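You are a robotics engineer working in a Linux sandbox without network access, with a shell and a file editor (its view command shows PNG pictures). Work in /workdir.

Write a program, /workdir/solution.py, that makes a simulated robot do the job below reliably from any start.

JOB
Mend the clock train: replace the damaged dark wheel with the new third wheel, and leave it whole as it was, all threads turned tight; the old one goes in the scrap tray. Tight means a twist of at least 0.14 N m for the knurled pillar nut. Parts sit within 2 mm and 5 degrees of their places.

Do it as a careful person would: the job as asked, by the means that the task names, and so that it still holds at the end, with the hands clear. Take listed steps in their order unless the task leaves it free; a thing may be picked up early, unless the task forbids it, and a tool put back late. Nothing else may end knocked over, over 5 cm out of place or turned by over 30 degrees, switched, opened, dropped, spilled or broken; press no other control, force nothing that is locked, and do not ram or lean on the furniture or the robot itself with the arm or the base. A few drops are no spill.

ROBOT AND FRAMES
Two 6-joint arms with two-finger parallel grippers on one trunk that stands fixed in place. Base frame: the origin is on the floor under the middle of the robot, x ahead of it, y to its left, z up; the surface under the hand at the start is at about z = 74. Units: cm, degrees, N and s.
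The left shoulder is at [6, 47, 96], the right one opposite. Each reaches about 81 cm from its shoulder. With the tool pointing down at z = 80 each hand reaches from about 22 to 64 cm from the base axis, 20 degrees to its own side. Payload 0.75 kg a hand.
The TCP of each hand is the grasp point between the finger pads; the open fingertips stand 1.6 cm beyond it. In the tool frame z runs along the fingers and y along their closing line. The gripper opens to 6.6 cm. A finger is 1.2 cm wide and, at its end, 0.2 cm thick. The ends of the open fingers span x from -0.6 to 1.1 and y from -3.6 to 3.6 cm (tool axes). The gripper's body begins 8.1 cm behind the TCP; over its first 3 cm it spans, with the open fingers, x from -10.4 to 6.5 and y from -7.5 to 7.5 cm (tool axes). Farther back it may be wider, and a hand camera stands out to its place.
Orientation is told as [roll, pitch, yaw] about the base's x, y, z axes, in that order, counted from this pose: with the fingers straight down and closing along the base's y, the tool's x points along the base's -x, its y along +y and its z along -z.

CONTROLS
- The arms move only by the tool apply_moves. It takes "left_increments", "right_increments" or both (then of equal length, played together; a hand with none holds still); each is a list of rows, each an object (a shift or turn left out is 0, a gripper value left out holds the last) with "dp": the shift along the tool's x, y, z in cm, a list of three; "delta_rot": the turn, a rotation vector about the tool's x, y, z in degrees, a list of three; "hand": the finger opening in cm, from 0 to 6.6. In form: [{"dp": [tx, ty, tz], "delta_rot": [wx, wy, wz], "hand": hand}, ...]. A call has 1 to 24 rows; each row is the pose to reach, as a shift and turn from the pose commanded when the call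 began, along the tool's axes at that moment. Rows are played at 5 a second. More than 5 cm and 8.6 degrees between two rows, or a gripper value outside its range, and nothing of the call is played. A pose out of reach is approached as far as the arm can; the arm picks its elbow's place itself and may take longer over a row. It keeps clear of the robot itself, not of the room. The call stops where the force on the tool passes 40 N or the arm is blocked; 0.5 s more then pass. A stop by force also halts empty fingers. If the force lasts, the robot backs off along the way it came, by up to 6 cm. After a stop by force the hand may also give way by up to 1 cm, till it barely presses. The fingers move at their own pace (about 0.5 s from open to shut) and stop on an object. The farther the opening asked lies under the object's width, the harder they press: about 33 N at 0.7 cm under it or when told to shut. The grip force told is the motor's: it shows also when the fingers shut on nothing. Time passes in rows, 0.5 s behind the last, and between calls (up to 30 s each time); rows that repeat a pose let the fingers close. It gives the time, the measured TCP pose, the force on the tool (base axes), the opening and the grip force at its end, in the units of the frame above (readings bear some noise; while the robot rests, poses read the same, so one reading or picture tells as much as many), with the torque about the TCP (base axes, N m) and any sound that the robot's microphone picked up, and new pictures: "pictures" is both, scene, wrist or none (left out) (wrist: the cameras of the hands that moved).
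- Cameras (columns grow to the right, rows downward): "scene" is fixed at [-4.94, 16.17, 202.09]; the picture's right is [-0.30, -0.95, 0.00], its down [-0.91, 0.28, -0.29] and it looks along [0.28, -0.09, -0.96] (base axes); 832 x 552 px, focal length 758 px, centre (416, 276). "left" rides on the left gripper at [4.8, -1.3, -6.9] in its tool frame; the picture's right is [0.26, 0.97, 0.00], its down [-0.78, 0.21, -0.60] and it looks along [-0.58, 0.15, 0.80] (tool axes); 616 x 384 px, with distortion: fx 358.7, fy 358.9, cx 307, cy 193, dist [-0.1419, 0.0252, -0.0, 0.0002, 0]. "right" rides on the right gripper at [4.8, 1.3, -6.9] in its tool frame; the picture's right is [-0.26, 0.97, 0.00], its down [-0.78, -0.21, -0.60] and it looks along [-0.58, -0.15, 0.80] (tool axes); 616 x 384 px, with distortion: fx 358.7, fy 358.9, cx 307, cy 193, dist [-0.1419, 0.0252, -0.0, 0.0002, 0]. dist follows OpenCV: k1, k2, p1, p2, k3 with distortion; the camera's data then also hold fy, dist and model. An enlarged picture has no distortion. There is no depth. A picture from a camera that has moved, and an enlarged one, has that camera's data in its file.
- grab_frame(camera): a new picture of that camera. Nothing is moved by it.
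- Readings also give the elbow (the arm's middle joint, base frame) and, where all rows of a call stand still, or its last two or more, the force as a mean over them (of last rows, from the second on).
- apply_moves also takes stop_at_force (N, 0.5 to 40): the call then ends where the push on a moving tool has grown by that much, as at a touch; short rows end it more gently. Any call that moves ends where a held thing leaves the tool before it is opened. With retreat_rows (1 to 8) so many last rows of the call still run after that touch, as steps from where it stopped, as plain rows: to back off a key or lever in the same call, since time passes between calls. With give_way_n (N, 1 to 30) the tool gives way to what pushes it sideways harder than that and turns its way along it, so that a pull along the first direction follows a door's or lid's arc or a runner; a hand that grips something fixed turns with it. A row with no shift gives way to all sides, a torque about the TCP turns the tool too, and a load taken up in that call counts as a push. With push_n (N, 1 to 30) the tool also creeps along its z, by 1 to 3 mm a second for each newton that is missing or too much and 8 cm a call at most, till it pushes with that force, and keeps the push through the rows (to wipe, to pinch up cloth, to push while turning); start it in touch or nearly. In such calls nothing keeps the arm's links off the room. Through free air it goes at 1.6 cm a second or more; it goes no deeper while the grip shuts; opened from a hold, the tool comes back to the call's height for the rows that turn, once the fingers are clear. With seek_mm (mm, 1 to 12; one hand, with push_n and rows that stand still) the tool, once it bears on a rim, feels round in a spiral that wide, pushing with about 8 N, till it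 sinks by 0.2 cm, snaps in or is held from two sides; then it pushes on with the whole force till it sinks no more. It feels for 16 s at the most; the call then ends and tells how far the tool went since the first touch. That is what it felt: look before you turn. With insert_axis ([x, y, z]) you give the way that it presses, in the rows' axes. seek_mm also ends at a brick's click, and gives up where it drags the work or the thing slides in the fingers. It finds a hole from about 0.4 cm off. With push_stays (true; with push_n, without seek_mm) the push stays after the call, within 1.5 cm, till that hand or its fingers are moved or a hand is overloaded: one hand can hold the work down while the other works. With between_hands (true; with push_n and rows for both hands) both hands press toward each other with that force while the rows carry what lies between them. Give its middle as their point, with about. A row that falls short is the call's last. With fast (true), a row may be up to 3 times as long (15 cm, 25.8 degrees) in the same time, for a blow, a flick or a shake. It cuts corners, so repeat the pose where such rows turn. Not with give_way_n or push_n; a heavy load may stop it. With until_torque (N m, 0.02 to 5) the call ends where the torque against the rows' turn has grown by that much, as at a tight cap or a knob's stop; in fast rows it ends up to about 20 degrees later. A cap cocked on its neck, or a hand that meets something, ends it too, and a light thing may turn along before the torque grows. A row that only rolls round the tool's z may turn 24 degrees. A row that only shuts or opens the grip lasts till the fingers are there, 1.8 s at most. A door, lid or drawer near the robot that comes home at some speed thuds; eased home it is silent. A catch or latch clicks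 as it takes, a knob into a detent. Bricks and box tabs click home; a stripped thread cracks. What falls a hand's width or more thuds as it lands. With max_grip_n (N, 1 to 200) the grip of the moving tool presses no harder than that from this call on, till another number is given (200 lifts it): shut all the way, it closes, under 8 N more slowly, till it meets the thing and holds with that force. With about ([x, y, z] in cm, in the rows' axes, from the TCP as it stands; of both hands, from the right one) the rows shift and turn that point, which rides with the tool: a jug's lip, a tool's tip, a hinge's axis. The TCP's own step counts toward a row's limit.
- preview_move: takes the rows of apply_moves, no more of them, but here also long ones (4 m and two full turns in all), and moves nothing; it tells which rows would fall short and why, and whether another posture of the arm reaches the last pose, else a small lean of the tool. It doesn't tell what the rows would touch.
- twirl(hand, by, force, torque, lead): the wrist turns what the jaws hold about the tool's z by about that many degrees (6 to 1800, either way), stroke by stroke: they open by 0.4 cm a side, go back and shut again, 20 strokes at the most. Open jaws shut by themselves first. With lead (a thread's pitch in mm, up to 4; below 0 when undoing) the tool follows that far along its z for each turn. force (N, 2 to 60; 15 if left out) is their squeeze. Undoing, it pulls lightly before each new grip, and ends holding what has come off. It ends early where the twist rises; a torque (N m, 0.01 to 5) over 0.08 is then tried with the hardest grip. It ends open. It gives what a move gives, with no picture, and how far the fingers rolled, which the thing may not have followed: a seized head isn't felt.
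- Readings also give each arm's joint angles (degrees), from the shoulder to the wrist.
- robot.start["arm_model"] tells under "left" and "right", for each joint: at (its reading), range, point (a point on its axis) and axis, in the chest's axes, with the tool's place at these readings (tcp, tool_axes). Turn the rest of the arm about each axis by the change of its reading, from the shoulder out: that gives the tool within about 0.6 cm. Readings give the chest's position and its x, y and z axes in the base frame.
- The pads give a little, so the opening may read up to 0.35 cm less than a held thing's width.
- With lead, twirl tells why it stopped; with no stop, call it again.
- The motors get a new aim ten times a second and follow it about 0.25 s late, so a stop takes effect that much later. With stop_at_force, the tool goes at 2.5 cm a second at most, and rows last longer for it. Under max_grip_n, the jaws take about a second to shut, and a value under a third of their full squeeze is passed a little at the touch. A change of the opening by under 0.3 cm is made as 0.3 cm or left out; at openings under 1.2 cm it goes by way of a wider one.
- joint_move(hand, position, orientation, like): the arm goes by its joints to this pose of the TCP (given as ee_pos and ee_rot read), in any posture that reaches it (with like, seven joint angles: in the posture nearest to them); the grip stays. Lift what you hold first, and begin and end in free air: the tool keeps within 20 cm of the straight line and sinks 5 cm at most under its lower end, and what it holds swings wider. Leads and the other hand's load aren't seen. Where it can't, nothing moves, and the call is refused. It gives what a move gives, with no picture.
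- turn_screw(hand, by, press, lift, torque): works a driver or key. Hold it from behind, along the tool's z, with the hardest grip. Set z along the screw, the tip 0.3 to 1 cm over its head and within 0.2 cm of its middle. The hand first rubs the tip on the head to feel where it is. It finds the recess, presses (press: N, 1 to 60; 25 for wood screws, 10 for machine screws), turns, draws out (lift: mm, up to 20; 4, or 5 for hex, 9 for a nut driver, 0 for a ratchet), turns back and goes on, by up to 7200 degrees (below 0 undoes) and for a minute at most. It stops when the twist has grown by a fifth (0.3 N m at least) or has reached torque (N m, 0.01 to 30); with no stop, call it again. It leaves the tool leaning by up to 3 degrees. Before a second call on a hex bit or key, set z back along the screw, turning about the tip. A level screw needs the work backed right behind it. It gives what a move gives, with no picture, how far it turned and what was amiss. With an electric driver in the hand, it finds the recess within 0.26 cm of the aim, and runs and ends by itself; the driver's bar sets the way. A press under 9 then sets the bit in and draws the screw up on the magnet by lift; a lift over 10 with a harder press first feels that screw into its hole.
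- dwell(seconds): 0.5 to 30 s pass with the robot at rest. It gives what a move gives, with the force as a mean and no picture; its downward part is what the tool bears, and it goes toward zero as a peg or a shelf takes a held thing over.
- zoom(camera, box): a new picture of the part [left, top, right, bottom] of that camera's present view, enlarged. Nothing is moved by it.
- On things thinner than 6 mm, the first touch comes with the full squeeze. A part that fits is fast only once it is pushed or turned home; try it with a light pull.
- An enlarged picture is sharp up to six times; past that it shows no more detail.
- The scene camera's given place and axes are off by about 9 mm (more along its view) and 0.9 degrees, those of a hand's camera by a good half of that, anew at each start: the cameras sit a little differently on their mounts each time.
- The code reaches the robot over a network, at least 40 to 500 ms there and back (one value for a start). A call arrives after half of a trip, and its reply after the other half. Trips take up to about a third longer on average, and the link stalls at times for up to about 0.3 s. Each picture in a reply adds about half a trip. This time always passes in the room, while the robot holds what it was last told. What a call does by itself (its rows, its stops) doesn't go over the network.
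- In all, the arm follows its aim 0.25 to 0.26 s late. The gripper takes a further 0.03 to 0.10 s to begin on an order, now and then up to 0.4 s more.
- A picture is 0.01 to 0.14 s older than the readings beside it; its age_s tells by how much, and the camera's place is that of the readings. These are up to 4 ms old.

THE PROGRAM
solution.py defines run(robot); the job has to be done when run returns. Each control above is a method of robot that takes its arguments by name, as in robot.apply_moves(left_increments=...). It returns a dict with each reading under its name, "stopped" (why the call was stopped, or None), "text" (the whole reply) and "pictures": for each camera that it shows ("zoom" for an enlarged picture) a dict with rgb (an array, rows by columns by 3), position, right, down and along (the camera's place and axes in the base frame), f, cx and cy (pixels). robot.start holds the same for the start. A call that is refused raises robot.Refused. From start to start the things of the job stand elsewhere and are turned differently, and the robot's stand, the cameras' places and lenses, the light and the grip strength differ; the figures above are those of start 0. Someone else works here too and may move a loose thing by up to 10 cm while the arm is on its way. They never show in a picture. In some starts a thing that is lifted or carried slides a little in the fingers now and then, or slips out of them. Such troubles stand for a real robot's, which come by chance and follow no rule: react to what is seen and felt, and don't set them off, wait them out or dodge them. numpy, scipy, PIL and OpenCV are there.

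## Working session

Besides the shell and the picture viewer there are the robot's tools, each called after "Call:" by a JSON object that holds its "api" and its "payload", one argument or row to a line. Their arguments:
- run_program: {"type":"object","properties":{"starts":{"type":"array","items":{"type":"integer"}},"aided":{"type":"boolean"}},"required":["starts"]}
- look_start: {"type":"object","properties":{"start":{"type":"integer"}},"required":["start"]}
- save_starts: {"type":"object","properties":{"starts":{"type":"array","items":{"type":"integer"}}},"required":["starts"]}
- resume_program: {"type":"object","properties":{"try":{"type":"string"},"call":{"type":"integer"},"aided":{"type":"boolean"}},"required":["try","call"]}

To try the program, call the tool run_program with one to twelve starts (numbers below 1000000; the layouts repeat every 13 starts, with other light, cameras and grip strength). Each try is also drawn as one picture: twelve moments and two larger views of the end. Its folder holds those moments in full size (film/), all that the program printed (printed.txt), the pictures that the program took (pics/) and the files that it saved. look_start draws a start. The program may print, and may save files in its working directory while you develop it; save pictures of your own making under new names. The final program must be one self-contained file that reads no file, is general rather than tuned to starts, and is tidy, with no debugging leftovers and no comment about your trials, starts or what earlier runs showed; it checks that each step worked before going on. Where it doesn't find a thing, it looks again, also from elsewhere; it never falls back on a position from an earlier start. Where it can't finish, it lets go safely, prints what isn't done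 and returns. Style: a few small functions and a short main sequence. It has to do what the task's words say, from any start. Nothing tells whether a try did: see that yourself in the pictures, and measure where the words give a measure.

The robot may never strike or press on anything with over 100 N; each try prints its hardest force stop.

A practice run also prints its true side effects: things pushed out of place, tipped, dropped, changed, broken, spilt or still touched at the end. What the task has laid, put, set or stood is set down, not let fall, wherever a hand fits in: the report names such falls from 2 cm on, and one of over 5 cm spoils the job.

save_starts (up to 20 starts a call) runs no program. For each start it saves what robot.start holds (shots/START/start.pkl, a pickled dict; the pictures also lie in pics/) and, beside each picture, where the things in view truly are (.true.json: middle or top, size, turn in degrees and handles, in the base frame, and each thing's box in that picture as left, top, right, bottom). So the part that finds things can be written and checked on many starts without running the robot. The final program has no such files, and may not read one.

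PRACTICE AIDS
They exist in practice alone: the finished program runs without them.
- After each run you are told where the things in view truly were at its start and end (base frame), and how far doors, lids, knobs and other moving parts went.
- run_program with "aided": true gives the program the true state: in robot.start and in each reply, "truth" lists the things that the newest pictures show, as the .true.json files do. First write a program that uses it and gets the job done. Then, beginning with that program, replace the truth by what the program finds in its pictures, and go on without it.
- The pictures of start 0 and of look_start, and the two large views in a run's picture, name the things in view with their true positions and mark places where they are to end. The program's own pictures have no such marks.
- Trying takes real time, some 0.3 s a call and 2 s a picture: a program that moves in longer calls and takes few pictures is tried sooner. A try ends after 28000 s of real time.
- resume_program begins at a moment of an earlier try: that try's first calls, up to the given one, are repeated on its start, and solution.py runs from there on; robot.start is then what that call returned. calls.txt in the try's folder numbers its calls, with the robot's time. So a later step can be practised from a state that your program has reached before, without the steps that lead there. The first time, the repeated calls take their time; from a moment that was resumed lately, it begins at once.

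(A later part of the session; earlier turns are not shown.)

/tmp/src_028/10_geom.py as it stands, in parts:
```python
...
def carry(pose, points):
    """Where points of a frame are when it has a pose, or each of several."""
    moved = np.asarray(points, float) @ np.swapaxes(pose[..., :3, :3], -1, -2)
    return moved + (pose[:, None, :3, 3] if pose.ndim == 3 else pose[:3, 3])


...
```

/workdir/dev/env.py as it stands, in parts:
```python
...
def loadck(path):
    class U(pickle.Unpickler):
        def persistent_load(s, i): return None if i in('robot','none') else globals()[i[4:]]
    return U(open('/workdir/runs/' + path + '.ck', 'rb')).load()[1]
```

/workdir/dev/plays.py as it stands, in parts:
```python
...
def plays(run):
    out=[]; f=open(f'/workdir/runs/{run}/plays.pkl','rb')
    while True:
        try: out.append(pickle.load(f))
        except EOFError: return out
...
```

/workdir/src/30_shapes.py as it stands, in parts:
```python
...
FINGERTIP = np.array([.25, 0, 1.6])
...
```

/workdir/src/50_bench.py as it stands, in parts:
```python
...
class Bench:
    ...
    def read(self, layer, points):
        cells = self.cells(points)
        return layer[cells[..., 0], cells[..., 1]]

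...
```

```bash
cd /workdir; cat src/60_workshop.py; cat dev/t_common.py dev/t11.py dev/plays.py; ls runs
```

```text
# ---------------------------------------------------------------- finding things and moving about

class Workshop:
    """Both hands, the things on the table, and the ways to look and to move. One hand works at a time."""
    SEARCH_PLACES = [(x, y) for x in (32, 54) for y in (-24, 0, 24)]

    def __init__(self, robot):
        self.robot, self.busy, self.parts = robot, None, []
        self.camera_fix, self.gains = np.eye(4), np.ones(3)
        self.hands = [Hand(robot, side) for side in ('right', 'left')]
        self.movement, self.tray = Movement(), Tray()

    def survey(self):
        """Finds the movement, the tray and the free mat, and lets each hand learn where it truly is."""
        for hand in self.hands:
            hand.jump(hand.home)
        view = self.overview()
        self.gains = view.balance()
        self.bench = Bench(view, spun(90, (*np.mean(self.SEARCH_PLACES, 0), TABLE)))
        seen = self.search(self.movement)
        self.movement.pose = spun(bearing(seen[:3, 0]), (*seen[:2, 3], TABLE))
        self.camera_fix = self.movement.pose @ inverse(seen)
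        self.tray.pose = self.search(self.tray)
        self.bench = Bench(self.overview(), self.movement.pose)
        self.hands = [hand for hand in self.hands[::-1] if self.calibrate(hand)]
        if not self.hands:
            raise Failed('no hand camera shows the movement')

    def viewpoints(self, hand, target):
        """The poses from which a hand's camera sees a point from afar."""
        point = hand.mount[:3, 3] + 28 * hand.mount[:3, :3] @ unit([0, -.1, 1])
        poses = [tool_pose(target, bearing(target - hand.chain.shoulder) + yaw, lean, point)
                 for lean in (-8, 4, 16) for yaw in (-15, 15, -40, 40)]
        relief = self.relief()
        return [pose for pose in poses if relief.allows(hand, pose, hand.gap, 5, 25)]

    def calibrate(self, hand):
        """Looks at the movement, if need be from several places; tells whether it was made out."""
        for pose in self.viewpoints(hand, carry(self.movement.pose, UP * 4))[:4]:
            self.travel(hand, pose)
            view = hand.picture()
            hand.gains = hand.gains * view.balance()
            if hand.find_mount(view) and hand.sight(view, self.movement.bulk):
                self.check_direction(view)
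                return True
        return False

    def check_direction(self, view):
        """Turns the movement's frame round if the bridge's jewels lie the other way."""
        rings = np.vstack([circle(.3, NUT_SEAT, x) for x in ARBORS.values()])
        self.movement.pose = max((self.movement.pose @ spun(half) for half in (0, 180)),
                                 key=lambda pose: view.share(carry(pose, rings), 'no brass'))

    def loose_parts(self):
        return [part for part in self.parts if not part.fitted and all(hand.part is not part for hand in self.hands)]

    def others(self, thing=None):
        """The shapes of all that stands on the table, but for one thing and what the hands hold."""
        self.movement.fitted = {part.key for part in self.parts if part.fitted} if self.parts else self.movement.fitted
        things = [self.movement, self.tray] + self.loose_parts()
        shapes = [each.bulk for each in things if each is not thing and each.pose is not None]
        if thing in self.parts and thing.fitted:
            shapes[0] = movement_shape(self.movement.fitted - {thing.key}).moved(self.movement.pose)
        return shapes

    def relief(self, thing=None, spare=0):
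        return Relief(self.bench, self.others(thing), spare)

    def scene_view(self, reply):
        view = View(next(iter(reply['pictures'].values())), self.gains)
        view.pose = self.camera_fix @ view.pose
        return view

    def overview(self):
        self.park()
        return self.scene_view(self.robot.grab_frame(camera='scene'))

    def close_up(self, overview, place, radius=14):
        self.park()
        size = np.array(overview.valid.shape[::-1])
        half = np.minimum(size / size[1] * radius * overview.f / np.linalg.norm(place - overview.pose[:3, 3]), size / 2)
        middle = np.clip(overview.project(place), half, size - half)
        return self.scene_view(self.robot.zoom(camera='scene', box=np.r_[middle - half, middle + half].astype(int).tolist()))

    def masked(self, view, thing):
        """A view less the things that could be taken for the given one."""
        solids = [solid for shape in self.others(thing) for solid in shape.solids if solid[0] not in ('wood', 'red')]
        return view.without(Shape(solids)) if solids else view

    def spot(self, view, thing, place, reach):
        """The pose of a thing that a view shows within reach of a place, or None."""
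        spread = [1, 1, 1.2, 1, 1, 6] if thing is self.movement else [.8, .8, .6, *thing.wobble]
        view = self.masked(view, thing)
        fit = locate(view, thing.shape, thing.guesses(place), reach, spread)
        if fit.support < .5 or fit.count < thing.least_edges or not thing.tallies(view, fit.pose):
            return None
        sight_line = thing.middle(fit.pose) - view.pose[:3, 3]
        return fit.pose if thing is self.movement else self.grounded(thing, fit.pose, sight_line)

    def grounded(self, thing, pose, way):
        """The pose slid along a line till the thing rests on the table or in the tray."""
        ground = TABLE + self.tray.floor * (thing is not self.tray and self.tray.holds(thing.middle(pose)))
        return shifted(pose, way * (ground - carry(pose, thing.feet)[:, 2].min()) / way[2])

    def outlooks(self):
        """The scene camera's view, then the hands' from place to place; each with its places and a closer look."""
        overview = self.overview()
        yield overview, self.SEARCH_PLACES, lambda place: self.close_up(overview, place)
        for place in self.SEARCH_PLACES:
            options = [(hand, pose) for hand in self.hands for pose in self.viewpoints(hand, np.r_[place, TABLE])[:1]]
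            if options:
                hand, pose = min(options, key=lambda option: abs(option[0].chain.shoulder[1] - place[1]))
                self.travel(hand, pose)
                view = hand.unhidden(hand.picture())
                yield view, [place], lambda _: view

    def search(self, thing):
        """Looks for a thing all over the table, and gives its pose."""
        for view, places, closer in self.outlooks():
            guesses, tried = [pose for place in places for pose in thing.guesses(place)], []
            for pose in candidates(self.masked(view, thing), thing.shape, guesses, 13):
                place = thing.middle(pose)
                if len(tried) < len(places) + 1 and all(np.linalg.norm(place - other) > 3 for other in tried):
                    tried.append(place)
                    found = self.spot(closer(place), thing, place, 3)
                    if found is not None:
                        return found
        raise Failed(f'the {thing.name} is nowhere to be seen')

    def review(self, things):
        """Finds things anew, in case they were moved. One that does not show keeps its last place."""
        view = self.overview()
        for thing in things:
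            place = thing.middle(thing.pose)
            seen = self.spot(self.close_up(view, place), thing, place, 4)
            with contextlib.suppress(Failed):
                thing.pose = self.search(thing) if seen is None else seen

    def look(self, hand):
        """A picture of a hand's camera; the hand's place is corrected by what it shows of the movement."""
        view = hand.picture()
        hand.sight(view, self.others()[0])
        return view

    def raised(self, hand, pose, height):
        """The pose lifted till fingers and load are at a height, and drawn in as far as the arm's length demands."""
        pose = shifted(pose, UP * max(0, height - carry(pose, hand.lowest_points()).min(0)[2]))
        for _ in range(12):
            joints = hand.joints_for(pose)
            if joints is not None and joints[2] > 14:
                break
            pose = shifted(pose, .6 * unit((hand.chain.shoulder - pose[:3, 3]) * [1, 1, 0]))
        return pose

    def lift(self, hand, by):
        hand.line(self.raised(hand, shifted(hand.pose, UP * by), TABLE), speed=1.5)

    def travel(self, hand, goal, gap=None):
        """Takes a hand to a pose: up, over whatever lies between, and down."""
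        if self.busy is not hand:
            self.park()
        self.busy, relief = hand, self.relief()
        for height in (86, 91, 97, 103):
            first, second = (self.raised(hand, pose, height) for pose in (hand.pose, goal))
            up, top = hand.straight(hand.pose, first, hand.joints), hand.joints_for(second)
            down = None if top is None else hand.straight(second, goal, top)
            if up and down and relief.passable(hand, up[-1], top):
                return hand.follow(up + [top] + down, gap=gap)
        raise Failed(f'the {hand.side} hand finds no free way')

    def come_over(self, hand, part, goal, gap=None):
        """Takes a hand over a part's place. Leaning over a stud, its camera sees little, so it first looks from farther back."""
        back = shifted(goal, goal[:3, 2] * [-18, -18, 0] + UP)
        on_stud = isinstance(part, Nut) and (part.fitted or hand.part is part)
        if on_stud and angle(goal[:3, 2], -UP) > 10 and self.relief().allows(hand, back, hand.gap):
            self.travel(hand, back, gap)
            self.look(hand)
        self.travel(hand, goal, gap)

    def park(self):
        """Takes the hand that is at work out of the way."""
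        if self.busy:
            self.travel(self.busy, self.busy.home)
            self.busy = None
import pickle, time
np.set_printoptions(precision=2, suppress=True, linewidth=200)
class Count:
    def __init__(s, robot, n=0): s.__dict__.update(r=robot, n=n, start=robot.start, Refused=robot.Refused, last=robot.start, truth={})
    def __getattr__(s, k):
        f = getattr(s.r, k)
        def g(**kw):
            s.n += 1; r = f(**kw)
            if 'time' in r: s.last = r
            if 'pictures' in r and r['pictures']: s.truth = r.get('truth', [])
            x = [l for l in r['text'].split('\n') if not l.startswith(('left', 'right', 'chest', 'time'))]
            if 'first touch: ' in r['text']: s.went = eval(r['text'].split('first touch: ')[1].split(']')[0] + ']')
            if x and k not in ('grab_frame', 'zoom'): print('   >>', ' | '.join(x).replace('; the commanded pose is now the measured one', '')[:200])
            return r
        return g
class Pk(pickle.Pickler):
    def persistent_id(s, o):
        if isinstance(o, Count): return 'robot'
        if isinstance(o, (Fit, View)): return 'none'
        if isinstance(o, type) and o.__name__ in globals() and globals()[o.__name__] is o and o.__module__ == Hand.__module__: return 'cls:' + o.__name__
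def checkpoint(robot, name, obj):
    with open(name + '.ck', 'wb') as f: Pk(f).dump((robot.n, obj))
    print('CHECKPOINT', name, 'call', robot.n, 't', robot.last['time'])
def restore(robot, path):
    class U(pickle.Unpickler):
        def persistent_load(s, i): return robot if i == 'robot' else None if i == 'none' else globals()[i[4:]]
    robot.n, obj = U(open('/workdir/runs/' + path + '.ck', 'rb')).load()
    for o in [obj] + obj.hands: o.__dict__.setdefault('gains', np.ones(3))
    return obj
KEEP = [0]
def keep(tag, view, **k):
    KEEP[0] += 1
    pickle.dump(dict(tag=tag, rgb=view.rgb.astype(np.uint8), valid=view.valid, f=view.f, centre=view.centre, vpose=view.pose, **k), open('k%03d_%s.pkl' % (KEEP[0], tag), 'wb'))
    return KEEP[0]
def tr(robot, *names): return [(*t['centre'], t['yaw'], t['tilt']) for t in robot.truth if any(n in t['name'] for n in names) and 'centre' in t]
def trp(h, part):
    T = tr(h.robot, *short(part)); c = part.middle(h.pose @ h.hold); W = h.robot.W if 'W' in h.robot.__dict__ else None
    if not T or W is None: return ''
    t = min(T, key=lambda t: np.linalg.norm(carry(W, t[:3]) - c)); return 'err(tool) %s tilt %s' % (h.pose[:3, :3].T @ (carry(W, t[:3]) - c), t[4])
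def short(p): return {'new': ['third'], 'damaged': ['damaged'], 'escape': ['escape'], 'train': ['bridge']}.get(p.name.split()[0], ['nut'])
def wrapm(owner, name):
    def deco(w):
        f = getattr(owner, name) if not isinstance(owner, dict) else owner[name]
        def g(*a, **k): return w(f, *a, **k)
        if isinstance(owner, dict): owner[name] = g
        else: setattr(owner, name, g)
    return deco
FITS = []
@wrapm(Fit, '__init__')
def _(f, s, *a, **k): f(s, *a, **k); FITS.append(s); del FITS[:-8]
@wrapm(Hand, 'sight')
def _(f, h, view, shape):
    FITS.clear(); before = h.pose; ok = f(h, view, shape); fit = max(FITS, key=lambda e: e.merit)
    n = keep('look', view, side=h.side, pose=h.pose, mount=h.mount, gap=h.gap, hold=h.hold, part=h.part and h.part.name, solids=shape.solids, truth=h.robot.truth)
    print('  sight k%d' % n, h.side[0], 't', h.robot.last['time'], ok, difference(h.pose, before), 'sup %.2f n %d' % (fit.support, fit.count), 'sd', np.sqrt(np.diag(fit.doubt))[:3]); return ok
@wrapm(Hand, 'find_mount')
def _(f, h, views):
    FITS.clear(); before = h.mount; ok = f(h, views); print('  mount', h.side, ok, difference(h.mount, before), 'sup %.2f' % max(e.support for e in FITS)); return ok
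@wrapm(Hand, 'gauge')
def _(f, h, view, *a):
    FITS.clear(); before = h.hold; ok = f(h, view, *a); fit = max(FITS, key=lambda e: e.merit) if FITS else None; P = h.pose @ h.hold
    print('  gauge', ok, difference(h.hold, before), 'at', h.hold[:3, 3], 'sup %.2f n %d' % (fit.support, fit.count) if fit else '', 'tilt %.1f' % angle(P[:3, 2], UP), trp(h, h.part)); return ok
@wrapm(Workshop, 'spot')
def _(f, w, view, thing, place, *a):
    FITS.clear(); t = time.process_time(); pose = f(w, view, thing, place, *a); fit = max(FITS, key=lambda e: e.merit)
    n = keep('spot', view, name=thing.name, place=place, fitpose=fit.pose, others=[s.solids for s in w.others(thing)], truth=w.robot.truth)
    print('  spot k%d' % n, thing.name, pose is not None, thing.middle(fit.pose), 'az %.0f tilt %.0f' % (bearing(fit.pose[:3, 2 if 'wheel' in thing.name else 0]), angle(fit.pose[:3, 2], UP)), 'sup %.2f n %d cpu %.1f' % (fit.support, fit.count, time.process_time() - t)); return pose
def state(h, tag, G=None, P=FINGERTIP):
    print(tag, 't', h.robot.last['time'], carry(h.pose, P) - (0 if G is None else carry(G, P)), 'gap', h.gap, h.squeeze, 'F', h.force, 'T', h.torque)
@wrapm(globals(), 'peck')
def _(f, w, h, seat):
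    r = f(w, h, seat); v = h.picture(); n = keep('peck', v, side=h.side, pose=h.pose, mount=h.mount, gap=h.gap, hold=h.hold, part=h.part.name, seat=seat, truth=h.robot.truth)
    print(' PECK k%d' % n, 'aim', carry(inverse(h.part.seat), seat[:3, 3]), 'is', carry(inverse(h.part.seat), (h.pose @ h.hold)[:3, 3]), 'rise %.2f' % r, trp(h, h.part)); return r
@wrapm(Hand, 'settle')
def _(f, h, goal, point=FINGERTIP, *a, **k):
    t = h.robot.last['time']; r = f(h, goal, point, *a, **k); print('  settle', r, carry(h.pose, point) - carry(goal, point), difference(h.pose, goal)[3:], 'dt %.1f' % (h.robot.last['time'] - t)); return r
@wrapm(Wrench, 'stroke')
def _(f, s, *a, **k):
    h = s.hand; b = s.height() - s.rise; off = carry(inverse(s.pose(s.spin, s.rise)) @ h.pose, FINGERTIP) - FINGERTIP
    try: return f(s, *a, **k)
    finally: print('   stroke t', h.robot.last['time'], 'turns %.2f rise %.2f before %.2f after %.2f' % (s.turns, s.rise, b, s.height() - s.rise), off[:2], 'F', h.force, 'Tz', h.torque[2], h.gap, h.squeeze, getattr(h, 'felt', ''))
@wrapm(Wrench, 'comes_off')
def _(f, s):
    b = s.height(); log = []; line = s.hand.line
    def spy(*a, **k): line(*a, **k); log.append('%.2f/%.0fN' % (s.height() - b, s.hand.force[2]))
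    s.hand.line = spy
    try: r = f(s)
    finally: del s.hand.line
    print('   pull', r, log); return r
@wrapm(Wrench, 'tighten')
def _(f, s, twist):
    near = lambda: (s.hand.picture(), min(tr(s.hand.robot, 'nut') or [(0, 0)], key=lambda t: np.linalg.norm(t[:2] - s.nut.seat[:2, 3])))[1]
    b = near(); r = f(s, twist); print('   tighten', r, '%.2f' % twist, 'T', s.hand.torque, 'axial %.2f' % (s.hand.torque @ -s.hand.pose[:3, 2]), b, near()); return r
@wrapm(globals(), 'persist')
def _(f, w, step, part):
    print('==', step.__name__, part.name, 't', w.robot.last['time'], time.strftime('%H:%M')); f(w, step, part); checkpoint(w.robot, '%s%d' % (step.__name__, w.parts.index(part)), w)
@wrapm(globals(), 'fetch')
def _(f, w, part):
    h = w.busy if w.busy and w.busy.part is part else f(w, part); checkpoint(w.robot, 'held%d' % w.parts.index(part), w); return h
main = run
def go_on(robot, path, steps):
    w = restore(robot, path)
    for step, i in steps: persist(w, step, w.parts[i])
    w.park()
FITS_ALL = [(fit, i) for i in (5, 3, 2, 1, 0)]
@wrapm(Hand, 'feel')
def _(f, h, point, place):
    b = h.pose; m = (place - carry(b, point)) @ b[:3, 1]; f(h, point, place); h.felt = '%.2f>%.2f' % (m, (place - carry(h.pose, point)) @ b[:3, 1])
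@wrapm(Hand, 'play')
def _(f, h, aims, *a, **k):
    if 'seek_mm' not in k: return f(h, aims, *a, **k)
    out = unit((h.part.seat[:3, 3] - h.chain.shoulder) * [1, 1, 0]); B = np.array([out, np.cross(UP, out), UP])
    where = lambda: B @ (h.pose @ h.hold - h.part.seat)[:3, 3]
    print(' SEEK from', where(), 'F', h.force, 'lag', (h.aim - h.joints)[:3]); t = h.robot.last['time']; h.robot.went = None
    r = f(h, aims, *a, **k); h.robot.grab_frame(camera=h.side)
    print('   touch', where() - B @ h.robot.went if h.robot.went else None, 'end', where(), 'dt %.1f' % (h.robot.last['time'] - t), 'stopped', not r, 'F', h.force, trp(h, h.part)); return r
@wrapm(Hand, 'stay')
def _(f, h):
    p, t = h.pose, h.robot.last['time']; f(h); print('   stay', difference(h.pose, p)[:3], 'dt %.1f' % (h.robot.last['time'] - t), 'F', h.force)

def logged(test):
    def run(robot):
        import traceback, sys
        with open('log.txt', 'w', buffering=1) as f, contextlib.redirect_stdout(f):
            try: test(Count(robot))
            except Exception: traceback.print_exc(file=f); print('CRASH')
        print(*[l[:150] for l in open('log.txt') if l.startswith(('CRASH', 'Stopped', 'Trying', 'LOST'))])
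    return run
@wrapm(globals(), 'list_parts')
def _(f, w):
    b = [t for t in w.robot.start.get('truth', []) if t['name'] == 'train bridge']
    if b: w.robot.W = w.movement.pose @ inverse(spun(b[0]['yaw'], (*b[0]['centre'][:2], 74)))
    return f(w)
@wrapm(globals(), 'resting_pose')
def _(f, w, h, part, grasp, holds, spare):
    t = time.process_time(); p = f(w, h, part, grasp, holds, spare)
    print('  rest', h.side[0], 'spare', spare, None if p is None else part.middle(p), '' if p is None else 'tool tilt %.0f slack %.1f' % (angle((p @ grasp)[:3, 2], -UP), h.chain.slack(p @ grasp)), 'cpu %.1f' % (time.process_time() - t)); return p
PLAYS = []
@wrapm(Hand, 'play')
def _(f, h, aims, *a, **k):
    import sys
    names = []; fr = sys._getframe()
    while fr:
        if fr.f_code.co_name not in ('g', '_', 'play', 'follow'): names.append(fr.f_code.co_name)
        fr = fr.f_back
    rec = dict(side=h.side, t=h.robot.last['time'], aim0=h.aim, q0=h.joints, aims=np.array(aims), lag=h.lag.copy(), p0=h.pose, F0=h.force, part=h.part and h.part.name, gap=a[0] if a else k.get('gap'), opts=list(k), who=names[:3], hold=h.hold)
    try: return f(h, aims, *a, **k)
    finally:
        rec.update(aim1=h.aim, q1=h.joints, p1=h.pose, F1=h.force, T1=h.torque, stopped=h.reply.get('stopped'), t1=h.robot.last['time'])
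        with open('plays.pkl', 'ab') as out: pickle.dump(rec, out)
run = logged(main)
exec(open('/workdir/dev/env.py').read())
def plays(run):
    out=[]; f=open(f'/workdir/runs/{run}/plays.pkl','rb')
    while True:
        try: out.append(pickle.load(f))
        except EOFError: return out
def show(run,t0,t1,ref=None):
    for p in plays(run):
        if t0<=p['t']<=t1:
            tip=carry(p['p1'],FINGERTIP); tip=tip if ref is None else carry(inverse(ref),tip)
            print('%.1f'%p['t'],'/'.join(p['who'][:2]),len(p['aims']),p['gap'] if p['gap'] is not None else '',tip,'F',p['F1'],'lag',(p['aim1']-p['q1'])[:3],(p['stopped'] or '')[:40])
002_start1
003_start1
004_start5
005_start5
006_start2
007_start2
007_start5
008_start5
009_start5
010_start5
011_start5
012_start5
013_start5
014_start11
014_start2
014_start6
015_start0
015_start1
015_start10
015_start11
015_start12
015_start3
015_start4
015_start5
015_start6
015_start7
015_start8
015_start9
016_start7
017_start7
018_start7
019_start0
019_start11
019_start2
019_start5
020_start11
020_start2
020_start5
020_start7
021_start11
021_start2
021_start5
021_start7
022_start11
022_start2
022_start5
022_start7
023_start0
023_start11
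023_start12
023_start2
023_start5
023_start8
024_start13
024_start14
024_start15
024_start16
024_start18
024_start19
024_start20
024_start21
024_start22
024_start23
024_start24
024_start25
028_start14
028_start15
028_start16
028_start17
028_start18
028_start20
028_start21
028_start22
028_start23
028_start24
028_start28
028_start29
029_start23
030_start30
030_start31
030_start32
030_start33
030_start34
030_start35
030_start36
030_start37
030_start38
030_start39
030_start41
030_start42
```

```bash
cd /workdir; tail -n 32 runs/030_start35/log.txt | cut -c1-230; echo ------; grep -n "== fit" runs/030_start41/log.txt
```

```text
== fit first pillar nut t 578.6 16:49
  sight k63 r t 583.8 True [-0.01 -0.01  0.04 -0.12 -0.08  0.04] sup 0.67 n 35 sd [0.13 0.08 0.1 ]
  spot k64 first pillar nut True [46.18  6.39 74.7 ] az -0 tilt 0 sup 0.80 n 41 cpu 0.0
  settle True [ 0.01 -0.08  0.03] [-0.13 -0.05  0.15] dt 0.7
  sight k65 r t 591.1 True [ 0.01 -0.    0.    0.03  0.02 -0.02] sup 0.76 n 22 sd [0.13 0.07 0.1 ]
  gauge True [ 0.09  0.02  0.07 -0.   -0.    0.  ] at [0.55 0.02 2.16]  tilt 1.5 err(tool) [-0.31 -0.02  0.06] tilt 1
CHECKPOINT held0 call 340 t 591.1
  sight k66 r t 594.3 True [ 0.03 -0.01 -0.08 -0.06  0.17 -0.16] sup 0.77 n 225 sd [0.03 0.03 0.04]
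  sight k67 r t 596.2 True [-0.01 -0.01  0.07 -0.03  0.08  0.07] sup 0.87 n 60 sd [0.07 0.07 0.07]
  gauge True [ 0.  0.  0. -0. -0.  0.] at [0.55 0.02 2.16]  tilt 0.6 err(tool) [-0.27 -0.06  0.23] tilt 0
  sight k68 r t 598.4 True [-0.02 -0.03  0.01  0.01  0.03  0.04] sup 0.81 n 73 sd [0.04 0.03 0.05]
  gauge True [-0.  0.  0.  0. -0. -0.] at [0.55 0.02 2.16]  tilt 0.2 err(tool) [-0.23 -0.07  0.21] tilt 1
  settle True [ 0.01 -0.02  0.17] [-0.01 -0.15  0.39] dt 0.0
 SEEK from [-0.19  0.03  1.01] F [1.1 0.2 1.2] lag [ 0.32 -0.5  -0.37]
   >> the right tool went since the first touch: [0.09, 0.02, -0.34] | stopped in row 2 (right hand): it sank and bears again, or is held from two sides
   stay [-0.01  0.    0.01] dt 0.8 F [ 1.   2.  -0.8]
   touch [-0.12  0.04  0.91] end [-0.04 -0.    0.57] dt 7.5 stopped True F [ 1.   2.  -0.8] err(tool) [-0.11 -0.    0.03] tilt 0
   stroke t 608.7 turns 0.08 rise 0.60 before 0.06 after 0.05 [ 0.02 -0.02] F [-5.2 -2.4  2.1] Tz -0.3 2.03 32.8 -0.05>-0.02
   stroke t 611.1 turns 0.37 rise 0.57 before 0.05 after -0.02 [-0.12  0.02] F [-4.6 -6.4  1.7] Tz 0.08 2.03 32.9 0.05>0.02
   pull False ['0.02/-10N', '-0.01/-1N']
  settle True [ 0.15 -0.13 -0.17] [-0.55 -0.25 -0.24] dt 0.8
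   >> stopped in row 5 (right hand): the held thing left the tool
   stay [-0.08 -0.22 -0.19] dt 1.3 F [-1.2 -0.3 -0.6]
  settle True [ 0.03 -0.13 -0.01] [ 0.12 -0.09 -0.06] dt 0.8
   stroke t 624.5 turns 0.54 rise 0.55 before -0.17 after -0.01 [ 0.23 -0.09] F [ 7.1  4.3 -0.6] Tz 0.08 3.31 0.1 0.05>0.02
  settle True [ 0.1  -0.1  -0.01] [ 0.13 -0.09 -0.6 ] dt 0.0
   stroke t 629.1 turns 0.92 rise 0.52 before -0.01 after 0.19 [ 0.12 -0.06] F [-5.8 -6.2  3.3] Tz 0.03 2.05 19.7 0.00>0.00
  settle True [ 0.13 -0.15 -0.06] [-0.31 -0.35  0.16] dt 0.7
   >> stopped in row 5 (right hand): the held thing left the tool
   stay [-0.03 -0.11 -0.03] dt 1.3 F [-1.8 -0.7 -0.8]
   stroke t 637.9 turns 1.08 rise 0.50 before -0.06 after -0.33 [ 0.19 -0.07] F [-1.8 -0.7 -0.8] Tz 0.05 1.74 0.7 0.00>0.00
Stopped: the first pillar nut is out of reach. Not done: fit the first pillar nut.
------
148:== fit new wheel t 360.1 16:37
172:== fit escape wheel t 435.6 16:40
186:== fit train bridge t 469.5 16:41
204:== fit second pillar nut t 512.5 16:44
245:== fit first pillar nut t 632.7 16:51
```

```bash
cd /workdir; sed -n '245,300p' runs/030_start41/log.txt | cut -c1-210; cat > /tmp/a.py <<'E'
exec(open('/workdir/dev/plays.py').read())
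w=loadck('030_start35','held0') if 0 else None
for p in plays('030_start35'):
    if 606<=p['t']<=640:
        print('%.1f'%p['t'],'/'.join(p['who'][:2]),len(p['aims']),p['gap'] if p['gap'] is not None else '',carry(p['p1'],FINGERTIP),'q',p['q1'].round(0),(p['stopped'] or '')[:40])
E
python3 /tmp/a.py
```

```text
== fit first pillar nut t 632.7 16:51
  sight k65 r t 637.9 True [-0.06 -0.06  0.02 -0.18  0.15  0.08] sup 0.94 n 67 sd [0.12 0.08 0.08]
  spot k66 first pillar nut True [49.67  1.9  74.69] az 0 tilt 0 sup 0.78 n 38 cpu 0.1
  settle True [-0.04 -0.01 -0.05] [-0.14  0.2  -0.07] dt 0.0
  sight k67 r t 644.6 True [-0.01  0.02 -0.02  0.06 -0.02 -0.  ] sup 0.67 n 47 sd [0.12 0.06 0.07]
  gauge True [ 0.02  0.01  0.02  0.   -0.    0.  ] at [0.65 0.01 2.07]  tilt 1.2 err(tool) [-0.2   0.08  0.11] tilt 1
CHECKPOINT held0 call 390 t 644.6
  sight k68 r t 647.4 True [ 0.02 -0.03 -0.05 -0.09 -0.31 -0.16] sup 0.78 n 196 sd [0.04 0.03 0.04]
  sight k69 r t 649.5 True [-0.01  0.01  0.03  0.09  0.15  0.02] sup 0.93 n 56 sd [0.08 0.07 0.06]
  gauge True [ 0.  0.  0.  0. -0.  0.] at [0.65 0.01 2.07]  tilt 1.3 err(tool) [-0.21  0.03  0.14] tilt 1
  sight k70 r t 651.6 True [ 0.01 -0.    0.03 -0.03  0.03  0.03] sup 0.88 n 58 sd [0.07 0.06 0.05]
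  gauge True [ 0.  0.  0.  0. -0.  0.] at [0.65 0.01 2.07]  tilt 0.3 err(tool) [-0.2   0.06  0.14] tilt 0
  settle True [ 0.02 -0.07 -0.04] [-0.3   0.07  0.07] dt 1.0
 SEEK from [-0.19 -0.04  0.96] F [-1.3 -0.8  0.8] lag [ 0.26 -0.83  0.19]
   >> the right tool went since the first touch: [-0.04, -0.07, -0.2]
   stay [-0. -0. -0.] dt 0.8 F [-0.5 -1.  -0.4]
   touch [-0.16  0.04  0.57] end [-0.24  0.01  0.37] dt 18.4 stopped False F [-0.5 -1.  -0.4] err(tool) [-0.34  0.03 -0.02] tilt 0
   stroke t 673.6 turns 0.08 rise 0.60 before -0.22 after -0.20 [0.3  0.03] F [-19. -14.   7.] Tz -0.21 1.99 31.8 0.00>-0.00
   stroke t 675.6 turns 0.30 rise 0.58 before -0.20 after -0.23 [0.48 0.  ] F [-13.9 -13.5   4.9] Tz 0.03 1.97 31.9 0.03>0.01
   >> stopped in row 4 (right hand): the held thing left the tool
   stay [0.04 0.15 0.1 ] dt 0.7 F [4.3 2.9 0.5]
   pull True ['0.01/-7N', '0.11/-8N', '2.19/0N']
  rest r spare 1.25 [43.5 -1.  74.7] tool tilt 37 slack 14.0 cpu 0.1
Trying again: the first pillar nut slipped out of the fingers.
  spot k71 first pillar nut False [25.82  9.17 74.7 ] az 0 tilt 0 sup 0.10 n 5 cpu 0.1
  spot k72 first pillar nut False [ 68.3  -25.34  74.7 ] az -0 tilt 0 sup 0.28 n 13 cpu 0.1
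  spot k73 first pillar nut False [ 18.27 -27.02  74.71] az 0 tilt 0 sup 0.12 n 6 cpu 0.1
  spot k74 first pillar nut False [73.01 31.   74.7 ] az -0 tilt 0 sup 0.19 n 9 cpu 0.1
  spot k75 first pillar nut False [18.11 19.86 74.72] az -0 tilt 0 sup 0.18 n 9 cpu 0.1
  spot k76 first pillar nut False [44.88 16.16 74.72] az -0 tilt 0 sup 0.04 n 2 cpu 0.1
  spot k77 first pillar nut False [ 31.39 -36.41  74.67] az -0 tilt 0 sup 0.25 n 9 cpu 0.1
  spot k78 first pillar nut False [22.94 -4.13 74.71] az 0 tilt 0 sup 0.11 n 4 cpu 0.1
  spot k79 first pillar nut False [19.37 23.3  74.7 ] az -0 tilt 0 sup 0.22 n 9 cpu 0.1
  spot k80 first pillar nut False [ 53.53 -25.7   74.75] az -0 tilt 0 sup 0.32 n 9 cpu 0.1
  spot k81 first pillar nut False [66.82 17.12 74.82] az 0 tilt 0 sup 0.16 n 5 cpu 0.1
  spot k82 first pillar nut False [50.06 22.79 74.69] az -0 tilt 0 sup 0.09 n 3 cpu 0.1
  sight k83 r t 729.1 True [-0.01 -0.03 -0.06 -0.13 -0.19 -0.06] sup 0.80 n 168 sd [0.06 0.05 0.06]
  sight k84 r t 731.2 False [0.   0.01 0.04 0.1  0.14 0.04] sup 1.00 n 1 sd [0.12 0.12 0.15]
  settle False [-0.14 -0.02  0.02] [-0.26  0.53  0.06] dt 2.4
   stroke t 738.9 turns 0.09 rise 0.01 before 0.03 after 0.05 [0.07 0.01] F [-10.1  -6.2   1.9] Tz -0.02 2.04 32.3 -0.03>-0.01
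  settle True [ 0.09  0.02 -0.13] [ 0.37  0.22 -0.02] dt 0.8
   stroke t 744.0 turns 0.31 rise 0.03 before -0.13 after 0.24 [0.01 0.02] F [-7.7 -4.3  1. ] Tz -0.06 2.04 32.1 0.42>0.22
  settle True [ 0.09 -0.09  0.  ] [-0.24  0.03 -0.08] dt 0.8
   stroke t 749.1 turns 0.54 rise 0.05 before 0.00 after 0.06 [-0.07 -0.09] F [-8.1 -3.8  2.2] Tz -0.14 0.55 31.9 0.42>0.22
Trying again: the first pillar nut is not between the fingers.
  spot k85 first pillar nut False [25.77  9.22 74.69] az 0 tilt 0 sup 0.10 n 5 cpu 0.1
  spot k86 first pillar nut False [ 68.29 -25.38  74.69] az -0 tilt 0 sup 0.27 n 13 cpu 0.1
  spot k87 first pillar nut False [ 18.29 -27.02  74.72] az 0 tilt 0 sup 0.13 n 7 cpu 0.1
  spot k88 first pillar nut False [73.03 31.01 74.7 ] az 0 tilt 0 sup 0.18 n 9 cpu 0.1
  spot k89 first pillar nut False [18.1  19.86 74.71] az -0 tilt 0 sup 0.17 n 8 cpu 0.1
  spot k90 first pillar nut False [47.84 19.11 74.7 ] az -0 tilt 0 sup 0.04 n 2 cpu 0.1
  spot k91 first pillar nut False [ 30.76 -35.6   74.71] az -0 tilt 0 sup 0.17 n 6 cpu 0.1
  spot k92 first pillar nut False [23.15 -3.86 74.7 ] az 0 tilt 0 sup 0.11 n 4 cpu 0.1
  spot k93 first pillar nut False [19.27 23.32 74.7 ] az -0 tilt 0 sup 0.16 n 7 cpu 0.1
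  spot k94 first pillar nut False [ 53.38 -25.76  74.78] az -0 tilt 0 sup 0.28 n 10 cpu 0.1
  spot k95 first pillar nut False [67.15 16.63 74.83] az -0 tilt 0 sup 0.13 n 4 cpu 0.1
607.2 swing/stroke 4 0 [54.34 -5.8  83.23] q [ 33.  47.  63.  26.  51. -57.] 
608.7 swing/stroke 9 0 [54.52 -6.03 83.11] q [ 48.  64.  30. -30.  83.  81.] 
611.1 line/spy 3  [54.48 -5.97 83.12] q [ 48.  64.  29. -29.  83.  80.] 
612.2 line/spy 2  [54.48 -6.   83.09] q [ 48.  64.  30. -30.  82.  81.] 
613.2 swing/go_back 11 3.3 [54.41 -5.85 82.76] q [ 30.  67.  24.  29.  86. -83.] 
616.6 settle/go_back 1  [54.51 -6.01 82.95] q [ 29.  67.  23.  29.  87. -82.] 
617.4 swing/stroke 11 1.7 [53.61 -6.89 82.27] q [ 36.  42.  73.  12.  40. -24.] 
621.7 swing/go_back 6 3.3 [54.09 -5.85 82.39] q [ 30.  68.  24.  29.  86. -83.] 
623.7 settle/go_back 1  [54.39 -6.02 83.09] q [ 29.  66.  26.  29.  85. -83.] 
624.5 swing/go_back 3 3.3 [54.46 -5.99 83.09] q [ 29.  66.  26.  29.  85. -83.] 
625.6 swing/stroke 11 1.7 [54.15 -5.77 83.26] q [ 49.  63.  31. -30.  82.  81.] 
629.1 swing/go_back 11 3.3 [54.19 -5.85 82.71] q [ 30.  67.  24.  29.  86. -83.] 
632.8 settle/go_back 1  [54.49 -6.04 83.01] q [ 29.  67.  23.  29.  86. -83.] 
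633.5 swing/stroke 11 1.7 [53.7  -6.83 82.72] q [ 35.  42.  72.  14.  42. -29.] 
637.9 grip/back_off 2 2.74 [53.7  -6.64 82.81] q [ 35.  42.  72.  15.  42. -29.] 
639.1 line/back_off 5  [53.67 -6.58 86.36] q [ 35.  39.  70.  14.  46. -27.] 
```

```bash
cd /workdir; cat src/10_geom.py | sed -n 1,30p; cat src/30_shapes.py; grep -n "^def \|^class \|^    def " src/20_vision.py; cat dev/env.py | head -50
```

```text
"""Mends the clock train: changes the damaged third wheel for the new one.

Units are cm, degrees and N. Poses are 4 x 4 matrices. The hands find their true place by fitting the
outlines of the movement, of their own fingers and of the part that they hold to their camera's picture.
"""
import contextlib
import copy
import functools

import cv2
import numpy as np
from scipy.optimize import least_squares
from scipy.spatial.transform import Rotation

UP = np.array([0., 0., 1.])
TOOL_DOWN = np.diag([-1., 1., -1.])


class Failed(Exception):
    """A step did not work."""


class Lost(Failed):
    """A part left the fingers."""


# ---------------------------------------------------------------- geometry

def frame(rotation=np.eye(3), position=(0, 0, 0)):
    pose = np.eye(4)


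# ---------------------------------------------------------------- what the things look like
# The movement's frame: x along the train from the barrel to the escape wheel, z up from the table top.
# A loose part's frame has its origin in the middle of its underside (a wheel's: at its lower pivot's end).

TABLE = 74.0
PLATE_TOP, WHEEL_SEAT, BRIDGE_SEAT, NUT_SEAT, STUD_TOP = 2.2, 1.6, 7.6, 8.0, 8.95
PILLARS = (-8.7, 8.7)
ARBORS = {'barrel': -4.2, 'centre': -.476, 'third': 2.747, 'escape': 5.58}
DISCS = {'barrel': (3.1, .7, 2.5), 'centre': (2.6, 2.8, 3.05), 'third': (2.2, 3.5, 3.75), 'escape': (1.65, 4.2, 4.45)}
TEETH, OPENINGS = .24, {'third': 1.93, 'escape': 1.3}
CORNERS = [(a, b) for a in (-1, 1) for b in (-1, 1)]
FINGERTIP = np.array([.25, 0, 1.6])


def circle(radius, z, x=0., y=0., sides=24):
    around = np.linspace(0, 2 * np.pi, sides, endpoint=False)
    return np.c_[x + radius * np.cos(around), y + radius * np.sin(around), np.full(sides, z)]


def cylinder(radius, low, high, x=0., y=0., sides=24):
    return np.vstack([circle(radius, z, x, y, sides) for z in (low, high)])


def slab(half_x, half_y, rounding, low, high):
    return np.vstack([cylinder(rounding, low, high, a * (half_x - rounding), b * (half_y - rounding))
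                      for a, b in CORNERS])


def lattice(low, high, spacing=1.3):
    """Points that fill a box."""
    axes = [np.linspace(a, b, int(np.ceil((b - a) / spacing)) + 1) for a, b in zip(low, high)]
    return np.stack(np.meshgrid(*axes), -1).reshape(-1, 3)


GRIPPER_BODY = np.vstack([lattice((-3.5, -7.5, -12), (3.5, 7.5, -8), 2), lattice((-10.4, -2.6, -14), (-4, 2.6, -9.7), 2),
                          lattice((3.5, -2.8, -8.5), (6.5, 2.8, -6)), lattice((-4, -4, -24), (6, 4, -14), 4)])


@functools.cache
def finger_points(gap):
    """Points on both fingers, in the tool's frame."""
    points = []
    for z in np.r_[1.6:-2:-.4, -2:-8:-1]:
        low, high, thick = (np.interp(z, [-4.5, -1.4, 1.6], values)
                            for values in ([-2.3, -1.07, -.25], [2.2, 1.42, .75], [3, 1.33, .15]))
        points += [(x, side * (gap / 2 + y), z) for x in np.linspace(low, high, 5)
                   for y in (0, thick / 2, thick) for side in (-1, 1)]
    return np.array(points)


def fingers_shape(gap):
    """The last 3 cm of both fingers, in the tool's frame; what lies behind only hides."""
    solids = []
    for side in (-1, 1):
        tip = [(x, y, 1.6) for x in (-.25, .75) for y in (0, .15)]
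        rear = [(-1.07, .17, -1.4), (1.3, .17, -1.4), (-1.07, 1.33, -1.4), (1.42, 1.33, -1.4)]
        root = [(x, y, z) for x in (-1.3, 1.6) for y in (0, 1.7) for z in (-1.1, -2.5)]
        root += [(x, y, -4.5) for x in (-2.3, 2.2) for y in (0, 3)]
        for material, corners in (('black', tip + rear), (None, root)):
            solids.append((material, (np.array(corners) + [0, gap / 2, 0]) * [1, side, 1]))
    return Shape(solids)


def jewels_shape(eye=None):
    return Shape([('steel', circle(.38, .4, x)) for x in ARBORS.values()])


def bridge_shape():
    return Shape([('bright', slab(9.7, 1, .99, 0, .4))]) + jewels_shape()


def nut_shape(eye=None):
    """Only its top counts, since its side mirrors what is around."""
    top = np.vstack([circle(1.02, 1.4, sides=48), circle(1.05, 1.2, sides=48)])
    return Shape([(None, cylinder(.65, 0, .3)), ('steel', top), ('no steel', circle(.325, 1.4))])


def wheel_shape(name, material, eye):
    """A wheel as seen from a point: the nearer solids come last."""
    radius, low, high = DISCS[name]
    lower = [('arbor', cylinder(.15, 0, .6)), ('arbor', cylinder(.3, .6, low - .9)),
             ('arbor', cylinder(.47, low - .9, low - .2))]
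    upper = [(None, cylinder(.5, high, high + .25)), ('arbor', cylinder(.3, high + .25, 6)),
             ('arbor', cylinder(.15, 6, 6.4))]
    disc, toward = [(material, cylinder(radius + TEETH, low, high, sides=48))], unit(eye - UP * low)
    if abs(toward[2]) > .35:
        opening = circle(OPENINGS[name], low, sides=48)
        opening[opening[:, :2] @ toward[:2] * toward[2] > 0, 2] = high
        disc.append(('no ' + material, opening))
    return Shape(lower + disc + upper if toward[2] > 0 else upper[::-1] + disc + lower[::-1])


def movement_shape(fitted):
    """The movement with those of 'third', 'escape', 'bridge' and the nuts (named by their x) that are fitted."""
    solids = [('wood', slab(11.2, 5.48, .15, 0, 1))]
    solids += [('steel', circle(.36, 1.15, a * 10.4, b * 4.7)) for a, b in CORNERS]
    solids += [('brass', slab(10, 4.2, 1, 1.8, PLATE_TOP))]
    solids += [('steel', circle(.36, PLATE_TOP, a * 8.6, b * 3)) for a, b in CORNERS]
    wheels = [name for name in ARBORS if name in fitted | {'barrel', 'centre'}]
    solids += [('no brass', circle(.17, PLATE_TOP, ARBORS[name])) for name in ARBORS if name not in wheels]
    for name in wheels:
        radius, low, high = DISCS[name]
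        solids += [(None, cylinder(radius + TEETH, WHEEL_SEAT + low, WHEEL_SEAT + high, ARBORS[name])),
                   (None, cylinder(.35, PLATE_TOP, 8.2, ARBORS[name]))]
    solids += [(None, cylinder(.7, PLATE_TOP, BRIDGE_SEAT, x)) for x in PILLARS]
    if 'bridge' in fitted:
        solids += bridge_shape().moved(frame(position=UP * BRIDGE_SEAT)).solids
    for x in PILLARS:
        stud = np.vstack([cylinder(.3, NUT_SEAT, STUD_TOP - .1, x), circle(.22, STUD_TOP, x)])
        solids += [(None, cylinder(1.15, NUT_SEAT, 9.4, x)) if x in fitted else ('steel', stud)]
    return Shape(solids)
4:class View:
7:    def __init__(self, picture, gains=1):
18:    def straighten(self, picture):
28:    def balance(self):
38:    def pixels(self, points):
42:    def ray(self, pixel):
45:    def project(self, points):
49:    def without(self, *shapes):
58:    def share(self, points, material):
64:    def colour(self, points):
68:    def contrast(self, material, step):
80:def sample(image, pixels):
88:def likeness(rgb, material):
119:class Shape:
125:    def __init__(self, solids):
130:    def __add__(self, other):
133:    def moved(self, pose):
137:def paint(mask, pixels, margin, value):
144:class Outline:
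147:    def __init__(self, valid, shape, pixels, spacing=4):
163:    def probes(own, offset, index, free, spacing):
174:    def at(self, pixels):
177:    def likeness(self, colours):
185:def find_edges(view, outline, pixels, reach):
208:class Fit:
215:    def __init__(self, terms, spread, start=None, reaches=(10, 6, 3, 3)):
226:    def match(self, term, reach):
232:    def misses(self, x):
236:    def solve(self, tolerance):
247:def best_slide(view, shape, pixels, reach, step):
260:def slide_along_table(view, shape_from, pose, reach):
273:def refine(view, shape_from, pose, pivot, spread, reaches=(8, 5, 3, 3)):
283:def between_pads(view, shape_from, pose, tool, tilts):
292:def candidates(view, shape_from, guesses, reach):
298:def locate(view, shape_from, guesses, reach, spread):
import sys,pickle,json,glob,time
sys.path.insert(0,'/workdir/dev')
import build
exec(compile(build.src,'sol','exec'))
from mont import mont
from plot import plot
np.set_printoptions(precision=2,suppress=True,linewidth=200)
def draw(fit,k=0,z=1,crop=0):
    view,shape,corners=fit.terms[k]; o,e,s=fit.matches[k]
    im=cv2.resize(view.rgb.astype(np.uint8),None,fx=z,fy=z,interpolation=cv2.INTER_CUBIC); at=o.at(view.pixels(corners(fit.x)))
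    m=np.abs(np.sum((at-e)*o.normal,1))
    for p,ss,mm in zip(at,s,m):
        cv2.circle(im,tuple(np.round(((p+.5)*z-.5)*8).astype(int).tolist()),10,(0,255,0) if ss>.5 and mm<1.5 else (255,0,0) if ss>.5 else (0,80,255),-1,cv2.LINE_AA,3)
    if crop and len(at): im=cv2.getRectSubPix(im,(crop,crop),tuple(((at.min(0)+at.max(0))/2*z).tolist()))
    return im
def wire(view,shape,z=1,im=None):
    if im is None: im=cv2.resize(view.rgb.astype(np.uint8),None,fx=z,fy=z,interpolation=cv2.INTER_CUBIC)
    for m,c in shape.solids:
        h=cv2.convexHull((((view.project(c)+.5)*z-.5).clip(-5000,5000)*8).astype(np.int32)); cv2.polylines(im,[h],True,(0,255,255),1,cv2.LINE_AA,3)
    return im
def rpose(r,h): return frame(Rotation.from_euler('xyz',r[h+'_ee_rot'],degrees=True).as_matrix()@TOOL_DOWN,r[h+'_ee_pos'])
def kview(k,fingers=True):
    v=View.__new__(View); v.rgb=k['rgb'].astype(np.float32); v.valid=k['valid']; v.f=k['f']; v.centre=k['centre']; v.contrasts={}
    v.pose=k['pose']@k['mount'] if 'mount' in k else k['vpose']
    return v.without(fingers_shape(k['gap']).moved(k['pose'])) if fingers and 'mount' in k else v
def shot(s):
    st=pickle.load(open(f'/workdir/shots/{s}/start.pkl','rb')); T=json.load(open(f'/workdir/shots/{s}/pics/000_scene.true.json'))['things']
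    b=[t for t in T if t['name']=='train bridge'][0]; return st,T,spun(b['yaw'],b['centre'][:2]+[74])
def K(run,n): return pickle.load(open(glob.glob(f'/workdir/runs/{run}/k{n:03d}_*.pkl')[0],'rb'))
def kv(k):
    v=View.__new__(View); v.rgb=k['rgb'].astype(np.float32); v.valid=k['valid']; v.f=k['f']; v.centre=k['centre']; v.contrasts={}; v.pose=k['vpose']; return v
def savepng(ims,name,cols=2,size=None):
    size=size or ims[0].shape[1::-1]; ims=[cv2.resize(np.asarray(i).astype(np.uint8),size,interpolation=cv2.INTER_AREA) for i in ims]
    while len(ims)%cols: ims.append(np.zeros_like(ims[0]))
    cv2.imwrite('/tmp/'+name+'.png',np.vstack([np.hstack(ims[i:i+cols]) for i in range(0,len(ims),cols)])[...,::-1])
def loadck(path):
    class U(pickle.Unpickler):
        def persistent_load(s, i): return None if i in('robot','none') else globals()[i[4:]]
    return U(open('/workdir/runs/' + path + '.ck', 'rb')).load()[1]
```

```bash
cd /workdir; grep -l "left the tool" runs/02[48]*/log.txt runs/030*/log.txt | while read f; do echo "$f: $(awk '/^==/{s=$2" "$3" "$4} /left the tool/{printf "[%s @%d] ", s, NR}' $f)"; done; cat > /tmp/a.py <<'E'
exec(open('/workdir/dev/plays.py').read())
for run in ('030_start31','030_start38','030_start39'):
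    P=plays(run)
    for i,p in enumerate(P):
        if p['stopped'] and 'left the tool' in p['stopped'] and p['part']:
            print(run,p['part'],p['stopped'])
            for q in P[i-3:i+1]: print('  %.1f-%.1f'%(q['t'],q['t1']),'/'.join(q['who'][:3]),len(q['aims']),carry(q['p0'],FINGERTIP),'->',carry(q['p1'],FINGERTIP),'F',q['F1'])
E
python3 /tmp/a.py
```

```text
runs/024_start23/log.txt: [fit new wheel @130] 
runs/028_start20/log.txt: [fit train bridge @149] 
runs/028_start22/log.txt: [fit first pillar @255] [fit first pillar @351] 
runs/030_start31/log.txt: [take_out train bridge @69] 
runs/030_start35/log.txt: [fit first pillar @240] [fit first pillar @247] 
runs/030_start38/log.txt: [take_out train bridge @68] 
runs/030_start39/log.txt: [fit train bridge @188] 
runs/030_start41/log.txt: [fit first pillar @264] 
runs/030_start42/log.txt: [take_out first pillar @66] [take_out first pillar @91] 
```

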